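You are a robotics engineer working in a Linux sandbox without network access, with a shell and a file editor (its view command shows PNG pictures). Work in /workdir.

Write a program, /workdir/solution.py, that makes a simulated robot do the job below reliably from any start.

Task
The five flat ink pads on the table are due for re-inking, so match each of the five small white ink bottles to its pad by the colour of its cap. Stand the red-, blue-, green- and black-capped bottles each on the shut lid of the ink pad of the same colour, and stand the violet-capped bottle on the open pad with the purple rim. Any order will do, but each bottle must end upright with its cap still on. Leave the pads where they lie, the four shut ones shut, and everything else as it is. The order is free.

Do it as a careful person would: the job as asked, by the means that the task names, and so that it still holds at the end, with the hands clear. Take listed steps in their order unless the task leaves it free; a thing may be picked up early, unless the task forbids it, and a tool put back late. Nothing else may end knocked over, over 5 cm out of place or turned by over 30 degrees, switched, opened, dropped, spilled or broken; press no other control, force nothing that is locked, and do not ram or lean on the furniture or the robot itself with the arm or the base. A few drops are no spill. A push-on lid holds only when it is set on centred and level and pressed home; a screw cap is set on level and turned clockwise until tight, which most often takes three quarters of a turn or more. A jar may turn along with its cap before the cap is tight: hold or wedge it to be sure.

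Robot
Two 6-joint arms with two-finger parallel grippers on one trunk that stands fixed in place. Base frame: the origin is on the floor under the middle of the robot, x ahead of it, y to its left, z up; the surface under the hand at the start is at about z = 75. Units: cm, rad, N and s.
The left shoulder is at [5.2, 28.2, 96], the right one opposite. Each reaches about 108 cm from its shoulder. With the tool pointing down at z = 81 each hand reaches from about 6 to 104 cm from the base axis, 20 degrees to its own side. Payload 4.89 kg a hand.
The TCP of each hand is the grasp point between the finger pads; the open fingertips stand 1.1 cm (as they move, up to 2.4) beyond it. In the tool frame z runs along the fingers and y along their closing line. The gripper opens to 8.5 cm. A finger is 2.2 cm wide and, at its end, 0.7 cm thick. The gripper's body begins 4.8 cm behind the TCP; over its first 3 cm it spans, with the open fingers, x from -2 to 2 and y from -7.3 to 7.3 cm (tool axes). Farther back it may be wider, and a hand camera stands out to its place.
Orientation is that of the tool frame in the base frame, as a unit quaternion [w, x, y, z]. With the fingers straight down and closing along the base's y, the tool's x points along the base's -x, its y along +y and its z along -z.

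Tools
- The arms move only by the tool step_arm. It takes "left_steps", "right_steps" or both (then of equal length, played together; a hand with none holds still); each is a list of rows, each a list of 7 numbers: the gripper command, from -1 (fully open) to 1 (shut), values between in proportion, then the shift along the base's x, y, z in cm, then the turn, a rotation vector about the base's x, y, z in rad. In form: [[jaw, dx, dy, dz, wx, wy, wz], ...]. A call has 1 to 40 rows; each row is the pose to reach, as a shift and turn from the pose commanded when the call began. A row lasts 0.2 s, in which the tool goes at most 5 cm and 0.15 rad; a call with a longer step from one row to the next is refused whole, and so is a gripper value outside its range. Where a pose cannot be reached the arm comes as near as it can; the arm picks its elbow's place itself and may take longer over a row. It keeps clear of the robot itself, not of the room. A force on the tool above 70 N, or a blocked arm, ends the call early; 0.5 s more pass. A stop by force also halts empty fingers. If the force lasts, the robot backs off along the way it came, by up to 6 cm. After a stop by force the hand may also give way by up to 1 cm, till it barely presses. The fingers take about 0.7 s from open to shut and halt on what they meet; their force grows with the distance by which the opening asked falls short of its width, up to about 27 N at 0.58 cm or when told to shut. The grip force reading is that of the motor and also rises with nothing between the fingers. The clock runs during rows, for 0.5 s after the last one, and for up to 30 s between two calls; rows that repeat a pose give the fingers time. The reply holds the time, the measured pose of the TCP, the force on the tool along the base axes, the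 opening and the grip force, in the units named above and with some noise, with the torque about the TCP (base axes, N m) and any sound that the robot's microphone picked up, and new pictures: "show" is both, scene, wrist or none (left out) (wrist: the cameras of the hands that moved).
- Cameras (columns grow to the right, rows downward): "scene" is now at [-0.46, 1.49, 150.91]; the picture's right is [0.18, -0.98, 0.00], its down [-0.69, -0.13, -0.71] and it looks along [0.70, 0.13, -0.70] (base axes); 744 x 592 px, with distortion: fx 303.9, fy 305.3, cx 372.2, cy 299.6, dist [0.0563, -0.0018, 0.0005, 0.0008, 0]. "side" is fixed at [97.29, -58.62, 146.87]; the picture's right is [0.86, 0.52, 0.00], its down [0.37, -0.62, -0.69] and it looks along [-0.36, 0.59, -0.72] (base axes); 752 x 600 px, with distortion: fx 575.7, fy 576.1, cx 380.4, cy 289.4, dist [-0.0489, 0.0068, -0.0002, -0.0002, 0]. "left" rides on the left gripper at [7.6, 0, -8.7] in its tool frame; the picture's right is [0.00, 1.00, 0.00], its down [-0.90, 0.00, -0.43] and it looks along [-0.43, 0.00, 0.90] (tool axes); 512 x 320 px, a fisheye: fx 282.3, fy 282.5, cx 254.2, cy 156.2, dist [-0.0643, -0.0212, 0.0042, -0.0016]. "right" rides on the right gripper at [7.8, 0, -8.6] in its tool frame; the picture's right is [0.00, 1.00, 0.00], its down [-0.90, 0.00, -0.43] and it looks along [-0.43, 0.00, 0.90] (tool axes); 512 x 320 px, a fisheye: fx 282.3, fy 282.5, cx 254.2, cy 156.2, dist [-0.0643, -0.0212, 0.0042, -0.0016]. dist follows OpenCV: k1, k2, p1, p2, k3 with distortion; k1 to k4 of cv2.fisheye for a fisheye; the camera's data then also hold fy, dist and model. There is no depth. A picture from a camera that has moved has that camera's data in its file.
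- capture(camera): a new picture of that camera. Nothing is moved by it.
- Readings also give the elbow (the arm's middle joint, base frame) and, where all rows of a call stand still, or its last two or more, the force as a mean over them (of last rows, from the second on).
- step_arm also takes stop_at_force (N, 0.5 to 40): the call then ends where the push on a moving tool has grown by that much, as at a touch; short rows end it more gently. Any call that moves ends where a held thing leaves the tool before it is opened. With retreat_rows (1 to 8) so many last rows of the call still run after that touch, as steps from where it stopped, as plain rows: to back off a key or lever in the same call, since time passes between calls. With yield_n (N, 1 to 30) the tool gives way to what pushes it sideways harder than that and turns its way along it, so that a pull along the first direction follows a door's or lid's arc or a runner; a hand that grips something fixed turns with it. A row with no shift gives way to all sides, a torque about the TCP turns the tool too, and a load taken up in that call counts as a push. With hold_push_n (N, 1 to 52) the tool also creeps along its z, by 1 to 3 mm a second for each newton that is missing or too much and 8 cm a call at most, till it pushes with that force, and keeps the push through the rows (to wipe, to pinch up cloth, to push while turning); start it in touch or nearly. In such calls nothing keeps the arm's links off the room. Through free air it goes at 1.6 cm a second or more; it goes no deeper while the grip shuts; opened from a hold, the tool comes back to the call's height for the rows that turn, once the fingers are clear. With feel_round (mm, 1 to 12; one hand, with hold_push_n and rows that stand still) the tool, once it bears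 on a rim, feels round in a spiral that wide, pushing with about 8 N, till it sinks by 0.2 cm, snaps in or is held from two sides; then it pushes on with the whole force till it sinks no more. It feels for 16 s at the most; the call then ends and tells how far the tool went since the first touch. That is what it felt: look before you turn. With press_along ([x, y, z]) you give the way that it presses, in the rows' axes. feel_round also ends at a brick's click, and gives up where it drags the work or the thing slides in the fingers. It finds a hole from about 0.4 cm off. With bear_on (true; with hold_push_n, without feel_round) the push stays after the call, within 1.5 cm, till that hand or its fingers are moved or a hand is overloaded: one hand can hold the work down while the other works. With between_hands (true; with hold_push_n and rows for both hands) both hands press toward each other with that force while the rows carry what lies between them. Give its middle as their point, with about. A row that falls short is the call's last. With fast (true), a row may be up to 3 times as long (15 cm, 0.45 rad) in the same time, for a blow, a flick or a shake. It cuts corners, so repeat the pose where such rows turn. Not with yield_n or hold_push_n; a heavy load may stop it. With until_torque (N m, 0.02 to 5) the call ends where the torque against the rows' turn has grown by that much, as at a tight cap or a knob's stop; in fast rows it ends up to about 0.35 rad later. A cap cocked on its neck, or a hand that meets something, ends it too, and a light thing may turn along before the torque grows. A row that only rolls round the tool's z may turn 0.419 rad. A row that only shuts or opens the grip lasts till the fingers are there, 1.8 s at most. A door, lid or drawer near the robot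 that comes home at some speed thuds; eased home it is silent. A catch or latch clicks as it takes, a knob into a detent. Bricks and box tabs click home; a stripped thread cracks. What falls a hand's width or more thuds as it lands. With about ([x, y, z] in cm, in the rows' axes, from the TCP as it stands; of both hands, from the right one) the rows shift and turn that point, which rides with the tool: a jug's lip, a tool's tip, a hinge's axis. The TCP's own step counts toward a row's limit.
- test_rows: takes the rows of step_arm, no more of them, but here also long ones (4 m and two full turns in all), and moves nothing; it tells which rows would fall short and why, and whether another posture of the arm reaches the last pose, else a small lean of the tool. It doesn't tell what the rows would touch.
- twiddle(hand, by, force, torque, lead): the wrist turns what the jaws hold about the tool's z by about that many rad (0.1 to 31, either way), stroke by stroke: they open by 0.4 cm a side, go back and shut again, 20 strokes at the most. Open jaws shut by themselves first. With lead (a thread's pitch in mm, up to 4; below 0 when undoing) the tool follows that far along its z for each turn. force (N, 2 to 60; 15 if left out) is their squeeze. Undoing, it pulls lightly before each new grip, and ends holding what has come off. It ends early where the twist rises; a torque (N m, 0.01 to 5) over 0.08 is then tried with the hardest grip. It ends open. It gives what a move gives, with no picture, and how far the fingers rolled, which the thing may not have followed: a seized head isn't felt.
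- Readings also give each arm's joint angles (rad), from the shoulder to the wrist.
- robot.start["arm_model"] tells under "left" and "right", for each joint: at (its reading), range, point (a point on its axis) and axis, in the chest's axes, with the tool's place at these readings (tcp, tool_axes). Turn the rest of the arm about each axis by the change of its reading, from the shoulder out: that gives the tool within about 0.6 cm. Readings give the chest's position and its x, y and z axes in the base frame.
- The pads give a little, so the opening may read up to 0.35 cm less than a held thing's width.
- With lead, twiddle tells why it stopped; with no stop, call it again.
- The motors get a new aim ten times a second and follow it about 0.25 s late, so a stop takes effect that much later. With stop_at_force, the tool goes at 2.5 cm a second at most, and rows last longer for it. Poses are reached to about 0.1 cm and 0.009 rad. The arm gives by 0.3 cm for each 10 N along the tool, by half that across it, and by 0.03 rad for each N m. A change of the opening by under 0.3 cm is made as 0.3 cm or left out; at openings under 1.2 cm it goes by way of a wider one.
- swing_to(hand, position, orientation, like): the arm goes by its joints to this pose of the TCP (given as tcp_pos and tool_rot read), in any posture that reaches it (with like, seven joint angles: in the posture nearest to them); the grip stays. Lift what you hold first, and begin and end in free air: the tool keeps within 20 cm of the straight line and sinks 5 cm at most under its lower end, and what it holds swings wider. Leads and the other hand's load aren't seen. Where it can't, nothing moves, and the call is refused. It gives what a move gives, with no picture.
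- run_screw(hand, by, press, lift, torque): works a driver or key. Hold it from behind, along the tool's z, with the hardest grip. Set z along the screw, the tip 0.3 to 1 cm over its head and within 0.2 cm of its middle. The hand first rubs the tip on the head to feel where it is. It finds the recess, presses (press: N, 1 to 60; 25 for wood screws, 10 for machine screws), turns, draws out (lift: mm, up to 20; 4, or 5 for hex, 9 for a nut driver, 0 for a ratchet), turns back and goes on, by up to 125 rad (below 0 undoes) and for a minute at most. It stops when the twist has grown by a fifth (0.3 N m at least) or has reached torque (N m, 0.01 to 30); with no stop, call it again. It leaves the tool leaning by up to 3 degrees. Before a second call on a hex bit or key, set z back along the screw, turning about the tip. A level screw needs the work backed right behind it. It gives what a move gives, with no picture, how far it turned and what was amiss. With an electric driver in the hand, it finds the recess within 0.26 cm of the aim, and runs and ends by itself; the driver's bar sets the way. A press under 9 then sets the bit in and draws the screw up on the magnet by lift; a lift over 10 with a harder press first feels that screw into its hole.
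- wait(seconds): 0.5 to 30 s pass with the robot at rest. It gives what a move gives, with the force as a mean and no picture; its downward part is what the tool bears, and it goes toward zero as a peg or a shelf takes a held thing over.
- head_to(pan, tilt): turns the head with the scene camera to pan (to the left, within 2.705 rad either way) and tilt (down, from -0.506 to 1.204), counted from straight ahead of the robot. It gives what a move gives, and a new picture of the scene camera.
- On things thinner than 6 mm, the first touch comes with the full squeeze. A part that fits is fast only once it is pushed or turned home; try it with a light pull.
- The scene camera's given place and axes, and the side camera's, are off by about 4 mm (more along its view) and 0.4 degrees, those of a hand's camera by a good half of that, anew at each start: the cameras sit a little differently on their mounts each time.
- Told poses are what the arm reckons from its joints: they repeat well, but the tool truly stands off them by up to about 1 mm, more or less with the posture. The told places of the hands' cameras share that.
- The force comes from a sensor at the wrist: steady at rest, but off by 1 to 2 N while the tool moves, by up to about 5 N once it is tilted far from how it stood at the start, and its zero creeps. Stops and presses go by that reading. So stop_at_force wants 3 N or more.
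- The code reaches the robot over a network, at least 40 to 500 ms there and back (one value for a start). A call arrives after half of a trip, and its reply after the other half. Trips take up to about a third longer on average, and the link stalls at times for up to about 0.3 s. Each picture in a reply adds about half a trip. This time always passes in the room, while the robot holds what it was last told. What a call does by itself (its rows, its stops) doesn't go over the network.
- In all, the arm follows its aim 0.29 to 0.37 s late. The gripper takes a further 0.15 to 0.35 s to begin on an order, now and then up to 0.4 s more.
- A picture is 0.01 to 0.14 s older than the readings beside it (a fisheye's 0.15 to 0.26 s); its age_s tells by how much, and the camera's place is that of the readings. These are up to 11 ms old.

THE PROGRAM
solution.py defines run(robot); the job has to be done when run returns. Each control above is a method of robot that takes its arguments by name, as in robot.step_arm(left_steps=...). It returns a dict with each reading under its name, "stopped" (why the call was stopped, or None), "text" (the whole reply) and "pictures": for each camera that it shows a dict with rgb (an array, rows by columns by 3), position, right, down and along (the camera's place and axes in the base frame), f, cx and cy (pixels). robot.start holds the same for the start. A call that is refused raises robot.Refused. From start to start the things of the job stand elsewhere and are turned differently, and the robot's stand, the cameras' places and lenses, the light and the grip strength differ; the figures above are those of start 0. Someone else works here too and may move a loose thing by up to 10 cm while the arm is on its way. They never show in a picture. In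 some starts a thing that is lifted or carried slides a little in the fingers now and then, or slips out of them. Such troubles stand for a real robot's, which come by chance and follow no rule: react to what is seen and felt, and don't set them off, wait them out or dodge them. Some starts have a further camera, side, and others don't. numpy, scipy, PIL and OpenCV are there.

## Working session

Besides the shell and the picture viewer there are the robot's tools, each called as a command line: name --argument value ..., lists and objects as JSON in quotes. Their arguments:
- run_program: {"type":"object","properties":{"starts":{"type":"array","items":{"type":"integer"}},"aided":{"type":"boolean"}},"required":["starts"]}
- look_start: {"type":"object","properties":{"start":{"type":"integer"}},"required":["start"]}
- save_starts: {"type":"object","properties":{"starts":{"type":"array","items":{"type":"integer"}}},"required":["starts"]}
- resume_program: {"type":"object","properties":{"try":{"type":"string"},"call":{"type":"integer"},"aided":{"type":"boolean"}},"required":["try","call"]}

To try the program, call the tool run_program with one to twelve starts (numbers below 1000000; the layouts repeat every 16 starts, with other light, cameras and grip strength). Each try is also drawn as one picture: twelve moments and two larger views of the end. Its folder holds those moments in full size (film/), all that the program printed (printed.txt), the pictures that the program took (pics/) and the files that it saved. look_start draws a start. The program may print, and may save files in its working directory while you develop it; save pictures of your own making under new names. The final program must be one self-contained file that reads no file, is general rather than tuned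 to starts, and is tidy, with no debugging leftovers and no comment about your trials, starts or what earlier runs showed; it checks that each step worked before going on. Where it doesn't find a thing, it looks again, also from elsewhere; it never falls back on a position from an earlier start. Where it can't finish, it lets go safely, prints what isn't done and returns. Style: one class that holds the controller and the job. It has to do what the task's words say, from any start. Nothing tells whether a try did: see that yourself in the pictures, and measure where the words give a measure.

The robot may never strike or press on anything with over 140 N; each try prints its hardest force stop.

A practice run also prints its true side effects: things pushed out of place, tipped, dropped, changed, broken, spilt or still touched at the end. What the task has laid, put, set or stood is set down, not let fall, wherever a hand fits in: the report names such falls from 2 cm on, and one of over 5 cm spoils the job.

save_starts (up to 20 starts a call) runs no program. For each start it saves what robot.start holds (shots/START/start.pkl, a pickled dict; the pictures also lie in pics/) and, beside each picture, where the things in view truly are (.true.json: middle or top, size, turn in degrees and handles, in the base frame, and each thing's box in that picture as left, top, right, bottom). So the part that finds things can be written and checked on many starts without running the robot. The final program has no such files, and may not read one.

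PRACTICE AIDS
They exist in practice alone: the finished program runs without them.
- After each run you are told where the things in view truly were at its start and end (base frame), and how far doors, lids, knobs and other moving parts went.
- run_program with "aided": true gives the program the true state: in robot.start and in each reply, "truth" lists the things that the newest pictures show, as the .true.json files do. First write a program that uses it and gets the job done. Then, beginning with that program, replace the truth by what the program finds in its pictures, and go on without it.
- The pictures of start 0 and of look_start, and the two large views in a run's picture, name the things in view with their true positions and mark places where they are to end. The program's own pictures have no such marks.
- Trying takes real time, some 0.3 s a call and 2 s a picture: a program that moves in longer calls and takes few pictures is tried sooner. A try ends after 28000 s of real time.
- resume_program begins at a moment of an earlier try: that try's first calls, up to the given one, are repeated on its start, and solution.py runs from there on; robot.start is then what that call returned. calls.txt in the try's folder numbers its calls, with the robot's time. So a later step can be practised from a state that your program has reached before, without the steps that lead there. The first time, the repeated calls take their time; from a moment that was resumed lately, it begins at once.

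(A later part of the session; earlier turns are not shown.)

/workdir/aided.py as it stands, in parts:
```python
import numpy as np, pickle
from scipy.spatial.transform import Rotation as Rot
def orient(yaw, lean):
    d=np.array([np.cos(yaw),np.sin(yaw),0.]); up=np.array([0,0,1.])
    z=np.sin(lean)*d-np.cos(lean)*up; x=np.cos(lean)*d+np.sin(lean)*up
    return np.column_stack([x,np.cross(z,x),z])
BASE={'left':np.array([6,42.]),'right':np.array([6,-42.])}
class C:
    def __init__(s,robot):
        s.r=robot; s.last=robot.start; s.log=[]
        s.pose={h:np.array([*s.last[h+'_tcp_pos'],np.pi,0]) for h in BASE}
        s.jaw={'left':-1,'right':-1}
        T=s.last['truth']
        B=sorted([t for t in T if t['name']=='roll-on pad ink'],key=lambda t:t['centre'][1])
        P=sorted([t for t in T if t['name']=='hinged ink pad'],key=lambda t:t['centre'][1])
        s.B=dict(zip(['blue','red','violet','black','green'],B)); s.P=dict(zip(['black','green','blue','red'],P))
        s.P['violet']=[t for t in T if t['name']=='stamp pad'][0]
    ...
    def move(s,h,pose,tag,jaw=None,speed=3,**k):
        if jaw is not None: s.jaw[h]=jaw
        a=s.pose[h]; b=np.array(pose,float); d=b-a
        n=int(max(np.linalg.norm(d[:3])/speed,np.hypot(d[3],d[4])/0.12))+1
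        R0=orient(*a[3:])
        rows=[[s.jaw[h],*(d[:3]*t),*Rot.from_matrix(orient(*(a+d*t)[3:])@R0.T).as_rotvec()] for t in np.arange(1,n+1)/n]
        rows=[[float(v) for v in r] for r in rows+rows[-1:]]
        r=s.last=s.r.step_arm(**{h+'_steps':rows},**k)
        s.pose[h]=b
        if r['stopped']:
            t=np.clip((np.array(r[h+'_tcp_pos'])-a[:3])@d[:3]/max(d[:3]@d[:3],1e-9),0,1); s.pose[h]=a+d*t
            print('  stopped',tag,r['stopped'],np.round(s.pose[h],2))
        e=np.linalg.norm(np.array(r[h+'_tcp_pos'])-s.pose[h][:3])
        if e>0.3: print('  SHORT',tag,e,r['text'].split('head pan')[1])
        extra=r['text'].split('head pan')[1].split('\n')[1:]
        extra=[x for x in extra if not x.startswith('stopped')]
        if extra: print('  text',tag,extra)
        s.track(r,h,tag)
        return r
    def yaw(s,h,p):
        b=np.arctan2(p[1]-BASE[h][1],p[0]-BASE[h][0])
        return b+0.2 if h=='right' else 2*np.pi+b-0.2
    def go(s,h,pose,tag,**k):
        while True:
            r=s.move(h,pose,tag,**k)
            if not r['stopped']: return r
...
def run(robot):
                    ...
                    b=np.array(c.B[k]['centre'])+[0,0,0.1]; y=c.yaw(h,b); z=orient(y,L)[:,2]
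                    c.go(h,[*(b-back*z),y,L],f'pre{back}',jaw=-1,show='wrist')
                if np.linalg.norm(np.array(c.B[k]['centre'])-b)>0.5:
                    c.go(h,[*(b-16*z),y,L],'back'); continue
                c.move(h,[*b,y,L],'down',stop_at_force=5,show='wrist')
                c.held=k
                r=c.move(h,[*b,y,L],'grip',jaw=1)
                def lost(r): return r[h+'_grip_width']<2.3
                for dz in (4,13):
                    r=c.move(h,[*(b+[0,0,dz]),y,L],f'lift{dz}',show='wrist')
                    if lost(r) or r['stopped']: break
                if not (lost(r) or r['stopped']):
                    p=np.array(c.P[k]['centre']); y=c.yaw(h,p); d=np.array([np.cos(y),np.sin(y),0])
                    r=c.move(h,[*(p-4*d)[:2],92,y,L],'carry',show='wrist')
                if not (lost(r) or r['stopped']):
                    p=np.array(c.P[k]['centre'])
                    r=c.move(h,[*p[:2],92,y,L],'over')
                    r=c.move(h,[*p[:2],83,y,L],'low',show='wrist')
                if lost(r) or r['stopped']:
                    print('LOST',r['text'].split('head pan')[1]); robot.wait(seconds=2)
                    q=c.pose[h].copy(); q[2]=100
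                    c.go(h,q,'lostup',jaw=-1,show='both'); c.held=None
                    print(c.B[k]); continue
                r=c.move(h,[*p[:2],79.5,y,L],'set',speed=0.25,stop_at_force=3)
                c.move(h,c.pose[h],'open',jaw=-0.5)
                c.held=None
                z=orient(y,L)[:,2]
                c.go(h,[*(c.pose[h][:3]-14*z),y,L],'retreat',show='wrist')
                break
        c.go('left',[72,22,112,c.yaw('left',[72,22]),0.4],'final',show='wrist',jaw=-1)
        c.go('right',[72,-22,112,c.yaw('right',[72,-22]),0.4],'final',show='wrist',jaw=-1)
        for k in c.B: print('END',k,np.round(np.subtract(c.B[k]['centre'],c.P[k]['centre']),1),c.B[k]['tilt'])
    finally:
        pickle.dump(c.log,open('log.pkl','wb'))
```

```bash
cd /workdir; cut -c1-260 runs/003_start1/printed.txt | head -90; grep -h -E 'MOVED' runs/003_start*/printed.txt; cut -c1-220 runs/003_start2/printed.txt | head -30
```

```text
== blue right
   held grip 27.5 [ 0.04  0.01 -0.17] tilt 0 w 3.0 z 79.37
   held lift4 29.0 [-0.09  0.01 -0.14] tilt 3 w 2.96 z 83.34
   held lift13 31.1 [-0.09  0.   -0.11] tilt 3 w 2.96 z 92.31
   held carry 34.5 [-0.05 -0.01 -0.09] tilt 3 w 2.96 z 91.99
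   held over 36.2 [-0.02  0.   -0.19] tilt 3 w 2.96 z 91.99
   held low 38.1 [-0.1  -0.1  -0.12] tilt 3 w 2.96 z 83.02
  stopped set stopped in row 11 (right hand): the force on the tool changed by as much as was asked; the commanded pose now lies on the row's line, as far along as the tool got [80.4   4.2  81.07  0.76  0.5 ]
   held set 41.3 [-0.01 -0.03 -0.17] tilt 3 w 2.96 z 81.07
   held open 43.2 [-0.21 -0.14 -0.17] tilt 0 w 6.4 z 81.07
== violet right
   held grip 57.8 [-0.05 -0.05 -0.11] tilt 0 w 2.96 z 79.31
   held lift4 59.3 [-0.05 -0.04 -1.89] tilt 1 w 2.92 z 83.29
   held lift13 61.3 [-0.03 -0.06 -1.94] tilt 1 w 2.92 z 92.34
   held carry 64.8 [-0.1   0.01 -2.18] tilt 0 w 2.92 z 91.98
   held over 66.5 [-0.06 -0.03 -2.23] tilt 0 w 2.92 z 92.03
   held low 68.4 [-0.05  0.   -2.19] tilt 0 w 2.92 z 82.99
  stopped set stopped in row 4 (right hand): the force on the tool changed by as much as was asked; the commanded pose now lies on the row's line, as far along as the tool got [ 92.3  -21.6   82.65   0.43   0.5 ]
   held set 70.2 [-0.06 -0.02 -2.25] tilt 0 w 2.92 z 82.65
   held open 72.0 [-0.06 -0.02 -2.25] tilt 0 w 6.4 z 82.65
== black right
   held grip 86.3 [-0.01  0.   -0.08] tilt 0 w 3.0 z 79.28
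   held lift4 87.8 [ 0.    0.01 -0.09] tilt 0 w 3.0 z 83.29
   held lift13 89.9 [ 0.02  0.02 -0.04] tilt 0 w 3.0 z 92.24
   held carry 94.3 [-0.14 -0.02 -0.07] tilt 3 w 2.96 z 91.97
   held over 96.0 [-0.13 -0.04 -0.05] tilt 3 w 2.96 z 91.95
   held low 97.9 [-0.12 -0.05 -0.06] tilt 3 w 2.96 z 82.96
  stopped set stopped in row 11 (right hand): the force on the tool changed by as much as was asked; the commanded pose now lies on the row's line, as far along as the tool got [ 67.5  -37.4   80.98   0.27   0.5 ]
   held set 100.9 [-0.09 -0.04 -0.08] tilt 3 w 2.96 z 80.98
   held open 102.8 [-0.29 -0.04 -0.09] tilt 0 w 6.4 z 80.99
== red left
   held grip 122.8 [ 0.06  0.04 -0.1 ] tilt 0 w 2.96 z 79.3
   held lift4 124.3 [-0.23  0.3  -4.25] tilt 0 w 2.66 z 83.45
   held lift13 126.4 [-0.24  0.28 -4.25] tilt 0 w 2.66 z 92.35
   held carry 130.4 [-0.3   0.17 -4.33] tilt 0 w 2.66 z 92.03
   held over 132.1 [-0.36  0.1  -4.38] tilt 0 w 2.66 z 91.98
  SHORT low 2.0568422399396575 , tilt: [-0.061, 0.703]
   held low 134.0 [-0.36  0.15 -4.25] tilt 0 w 2.66 z 85.05
  stopped set stopped in row 3 (left hand): the force on the tool changed by as much as was asked; the commanded pose now lies on the row's line, as far along as the tool got [78.2  23.   83.    5.83  0.5 ]
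  SHORT set 2.0354360712142263 , tilt: [-0.061, 0.703]
stopped in row 3 (left hand): the force on the tool changed by as much as was asked; the commanded pose now lies on the row's line, as far along as the tool got
   held set 135.5 [-0.34  0.15 -4.13] tilt 0 w 2.66 z 85.03
  SHORT open 1.9608671551127514 , tilt: [-0.061, 0.703]
   held open 137.4 [-0.45  0.23 -4.06] tilt 0 w 6.4 z 84.96
  SHORT retreat 1.896024934310688 , tilt: [-0.061, 0.703]
== green left
  SHORT pre16 1.9196393634397555 , tilt: [-0.061, 0.703]
  SHORT pre7 1.9084250765309718 , tilt: [-0.061, 0.703]
  SHORT down 1.8704812215042463 , tilt: [-0.061, 0.703]
  SHORT grip 1.8904761305025786 , tilt: [-0.061, 0.703]
   held grip 150.2 [ 0.03 -0.03 -1.99] tilt 0 w 2.96 z 81.19
  SHORT lift4 1.9206509313251083 , tilt: [-0.061, 0.703]
   held lift4 151.7 [ 0.05  0.   -2.72] tilt 1 w 2.92 z 85.22
  SHORT lift13 1.9404123273160248 , tilt: [-0.061, 0.703]
   held lift13 153.8 [ 0.04  0.   -2.64] tilt 1 w 2.92 z 94.24
  stopped carry stopped in row 13 (left hand): the held thing left the tool; the commanded pose is now the measured one [ 72.13 -13.35  92.     5.38   0.5 ]
  SHORT carry 1.9126349830348583 , tilt: [-0.061, 0.703]
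heard: thud
stopped in row 13 (left hand): the held thing left the tool; the commanded pose is now the measured one
  text carry ['heard: thud']
   held carry 157.2 [ -0.94   4.69 -14.71] tilt 0 w 0.0 z 93.91
LOST , tilt: [-0.061, 0.703]
heard: thud
stopped in row 13 (left hand): the held thing left the tool; the commanded pose is now the measured one
  SHORT lostup 1.96289547199657 , tilt: [-0.061, 0.703]
   held lostup 161.8 [ -0.93   4.68 -22.76] tilt 0 w 8.51 z 101.96
{'name': 'roll-on pad ink', 'centre': [71.1, -8.7, 79.2], 'size': [3.0, 2.9, 8.4], 'yaw': -100.0, 'tilt': 0, 'foot_top_z': [75.0, 83.4]}
  SHORT pre16 1.9401664492915014 , tilt: [-0.061, 0.703]
  SHORT pre7 1.892086080378388 , tilt: [-0.061, 0.703]
  SHORT down 1.9146540157427885 , tilt: [-0.061, 0.703]
  SHORT grip 1.9344766734184276 , tilt: [-0.061, 0.703]
   held grip 172.8 [ 0.03 -0.08 -2.03] tilt 0 w 2.92 z 81.23
  SHORT lift4 1.8710959355415255 , tilt: [-0.061, 0.703]
   held lift4 174.3 [ 0.05 -0.06 -1.97] tilt 0 w 2.92 z 85.17
  SHORT lift13 1.8919302312717565 , tilt: [-0.061, 0.703]
   held lift13 176.3 [ 0.08 -0.07 -1.99] tilt 0 w 2.92 z 94.19
  SHORT carry 1.905371223446617 , tilt: [-0.061, 0.703]
   held carry 178.0 [ 0.01 -0.14 -2.  ] tilt 0 w 2.92 z 93.9
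  SHORT over 1.904468429772471 , tilt: [-0.061, 0.703]
   held over 179.7 [ 0.11 -0.03 -2.  ] tilt 0 w 2.92 z 93.9
  SHORT low 1.8722713478553301 , tilt: [-0.061, 0.703]
   held low 181.6 [ 0.09 -0.08 -1.97] tilt 0 w 2.92 z 84.87
  stopped set stopped in row 11 (left hand): the force on the tool changed by as much as was asked; the commanded pose now lies on the row's line, as far along as the tool got [ 74.6  -16.5   82.86   5.38   0.5 ]
   held set 184.8 [ 0.1  -0.11 -1.96] tilt 0 w 2.92 z 82.86
   held open 186.7 [ 0.1  -0.11 -1.96] tilt 0 w 6.4 z 82.86
END blue [-0.2 -0.1  5.3] 0
END red [-0.5  0.2  5.3] 0
END violet [0.  0.  4.7] 0
END black [-0.2  0.   5.3] 0
END green [ 0.  -0.2  5.3] 0
== blue right
   held grip 28.6 [ 0.02 -0.01 -0.11] tilt 0 w 2.97 z 79.31
   held lift4 30.3 [ 0.02  0.   -0.12] tilt 0 w 2.97 z 83.32
   held lift13 32.6 [ 0.   -0.02 -0.08] tilt 0 w 2.97 z 92.28
   held carry 36.3 [ 0.08  0.02 -0.09] tilt 0 w 2.97 z 91.99
   held over 38.2 [ 0.05 -0.05 -0.06] tilt 0 w 2.97 z 91.96
   held low 40.2 [ 0.02 -0.03 -0.07] tilt 0 w 2.97 z 82.97
  stopped set stopped in row 12 (right hand): the force on the tool changed by as much as was asked; the commanded pose now lies on the row's line, as far along as the tool got [74.7  11.4  80.92  0.86  0.5 ]
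   held set 43.7 [ 0.02 -0.07 -0.02] tilt 0 w 2.97 z 80.92
   held open 45.8 [ 0.02 -0.07 -0.02] tilt 0 w 6.4 z 80.92
== violet right
   held grip 60.3 [-0.02  0.01 -0.13] tilt 0 w 2.99 z 79.33
   held lift4 61.9 [-0.04  0.02 -0.12] tilt 0 w 2.99 z 83.32
   held lift13 64.2 [ 0.02  0.01 -0.13] tilt 0 w 2.99 z 92.33
   held carry 67.7 [ 0.03 -0.03 -0.1 ] tilt 0 w 2.99 z 92.0
   held over 69.5 [ 0.06 -0.01 -0.13] tilt 0 w 2.99 z 92.03
   held low 71.6 [ 0.02 -0.01 -0.12] tilt 0 w 2.99 z 83.02
  stopped set stopped in row 13 (right hand): the force on the tool changed by as much as was asked; the commanded pose now lies on the row's line, as far along as the tool got [ 84.3  -13.9   80.49   0.54   0.5 ]
   held set 75.4 [ 0.01 -0.04 -0.09] tilt 0 w 2.99 z 80.49
   held open 77.5 [ 0.02 -0.04 -0.09] tilt 0 w 6.45 z 80.49
== black right
   held grip 92.4 [ 0.02  0.04 -0.14] tilt 0 w 2.97 z 79.34
   held lift4 94.1 [ 0.02  0.03 -0.1 ] tilt 0 w 2.97 z 83.3
   held lift13 96.3 [ 0.03  0.03 -0.17] tilt 0 w 2.97 z 92.37
   held carry 101.0 [ 0.05 -0.04 -0.11] tilt 0 w 2.97 z 92.01
   held over 102.9 [ 0.03 -0.05 -0.12] tilt 0 w 2.97 z 92.02
   held low 105.0 [ 0.04 -0.05 -0.13] tilt 0 w 2.97 z 83.03
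  stopped set stopped in row 11 (right hand): the force on the tool changed by as much as was asked; the commanded pose now lies on the row's line, as far along as the tool got [ 70.   -30.7   80.98   0.37   0.5 ]
   held set 108.3 [ 0.1  -0.04 -0.08] tilt 0 w 2.97 z 80.98
   held open 110.4 [ 0.   -0.04 -0.08] tilt 0 w 6.4 z 80.98
```

View /workdir/runs/003_start2/film.png

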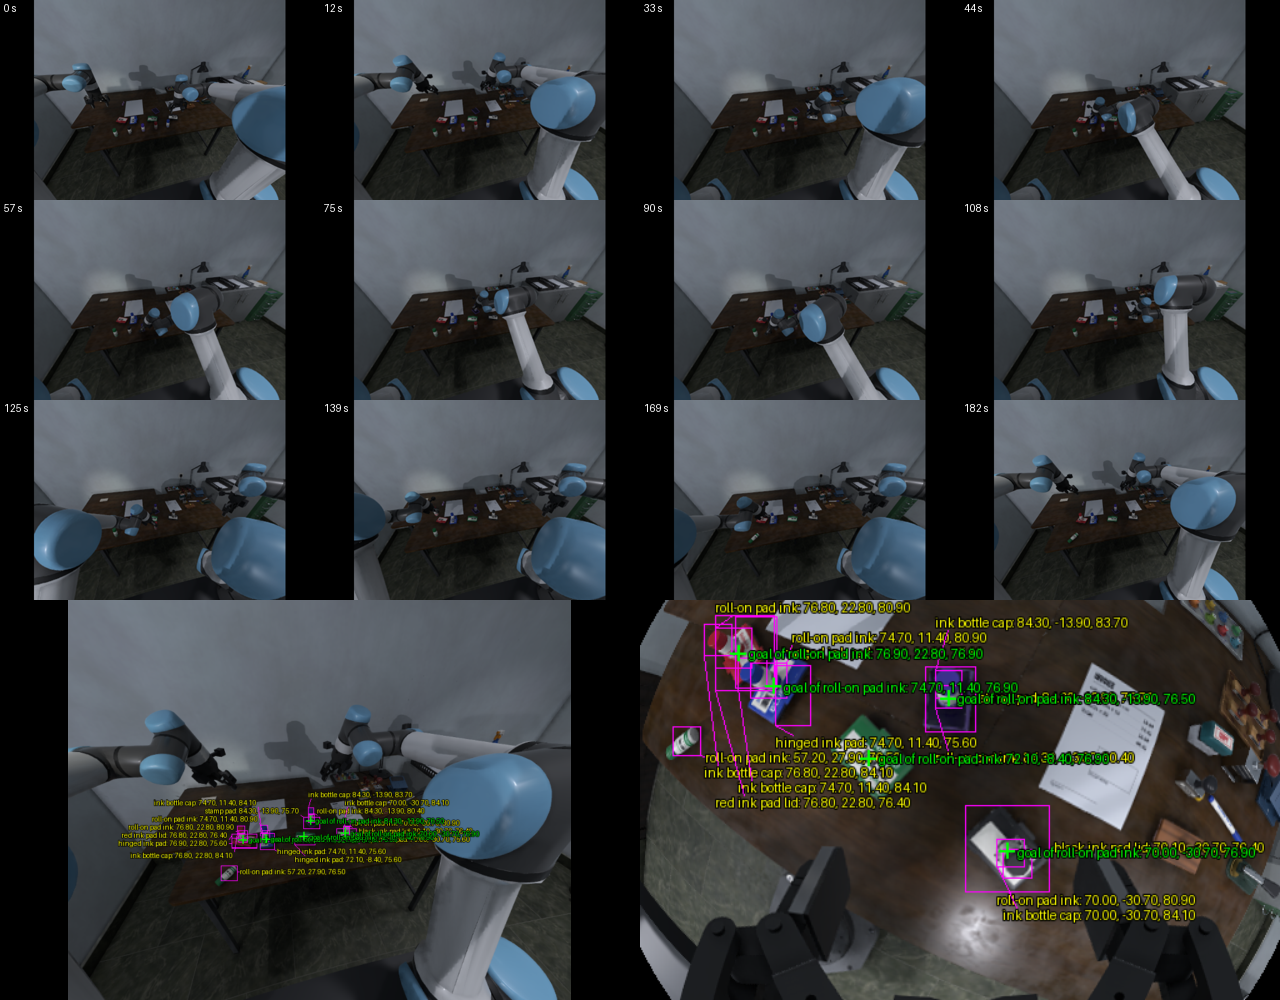

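```bash
cd /workdir; python3 - <<'E'
s=open('aided.py').read()
s=s.replace("from scipy.spatial.transform import Rotation as Rot\n","""from scipy.spatial.transform import Rotation as Rot
from scipy.sparse.csgraph import dijkstra
_f=open('out.txt','w'); _p=print
def print(*a): _p(*a,file=_f,flush=True)
def route(a,b,obs):
    g=np.array([(x,y) for x in np.arange(54,100,3.) for y in np.arange(-40,44,3.)])
    N=np.vstack([a,b,g]); A=N[:,None]; D=N[None]-A; L=np.linalg.norm(D,axis=2)
    cost=L+1
    for o in obs:
        t=np.clip(((o-A)*D).sum(2)/np.maximum(L**2,1e-9),0,1); d=np.linalg.norm(A+t[...,None]*D-o,axis=2)
        cost=cost+np.maximum(0,9-d)**3*0.3
    _,pr=dijkstra(cost,indices=0,return_predecessors=True); i=1; out=[]
    while i!=0: out.append(N[i]); i=pr[i]
    return out[::-1]
""")
s=s.replace("""            t=np.clip((np.array(r[h+'_tcp_pos'])-a[:3])@d[:3]/max(d[:3]@d[:3],1e-9),0,1); s.pose[h]=a+d*t
""","""            t=np.clip((np.array(r[h+'_tcp_pos'])-a[:3])@d[:3]/max(d[:3]@d[:3],1e-9),0,1); s.pose[h]=a+d*t; s.pose[h][:3]=r[h+'_tcp_pos']
""")
s=s.replace("for dz in (4,13):","for dz in (6.7,):")
s=s.replace("""                    r=c.move(h,[*(p-4*d)[:2],92,y,L],'carry',show='wrist')""","""                    W=route(b[:2],(p-4*d)[:2],[np.array(t['centre'][:2]) for kk,t in c.B.items() if kk!=k])
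                    for i,w in enumerate(W):
                        r=c.move(h,[*w,86,c.yaw(h,w),L],'carry',speed=2.5,**({'show':'wrist'} if i==len(W)-1 else {}))
                        if lost(r) or r['stopped']: break""")
s=s.replace("""                    r=c.move(h,[*p[:2],92,y,L],'over')
                    r=c.move(h,[*p[:2],83,y,L],'low',show='wrist')""","""                    r=c.move(h,[*p[:2],86,y,L],'over',show='wrist')""")
s=s.replace("'set',speed=0.25,stop_at_force=3)","'set',speed=0.25,stop_at_force=3,show='wrist')")
s=s.replace("""print(c.B[k]); continue""","""print(c.B[k])
                    for off in ([-4,0],[-14,6]):
                        q=np.array(c.B[k]['centre'][:2])+off
                        c.go(h,[*q,98,c.yaw(h,q),0.45],'lostlook',show='wrist')
                    continue""")
open('aided.py','w').write(s)
E
cp aided.py solution.py
```

```text
(no output)
```

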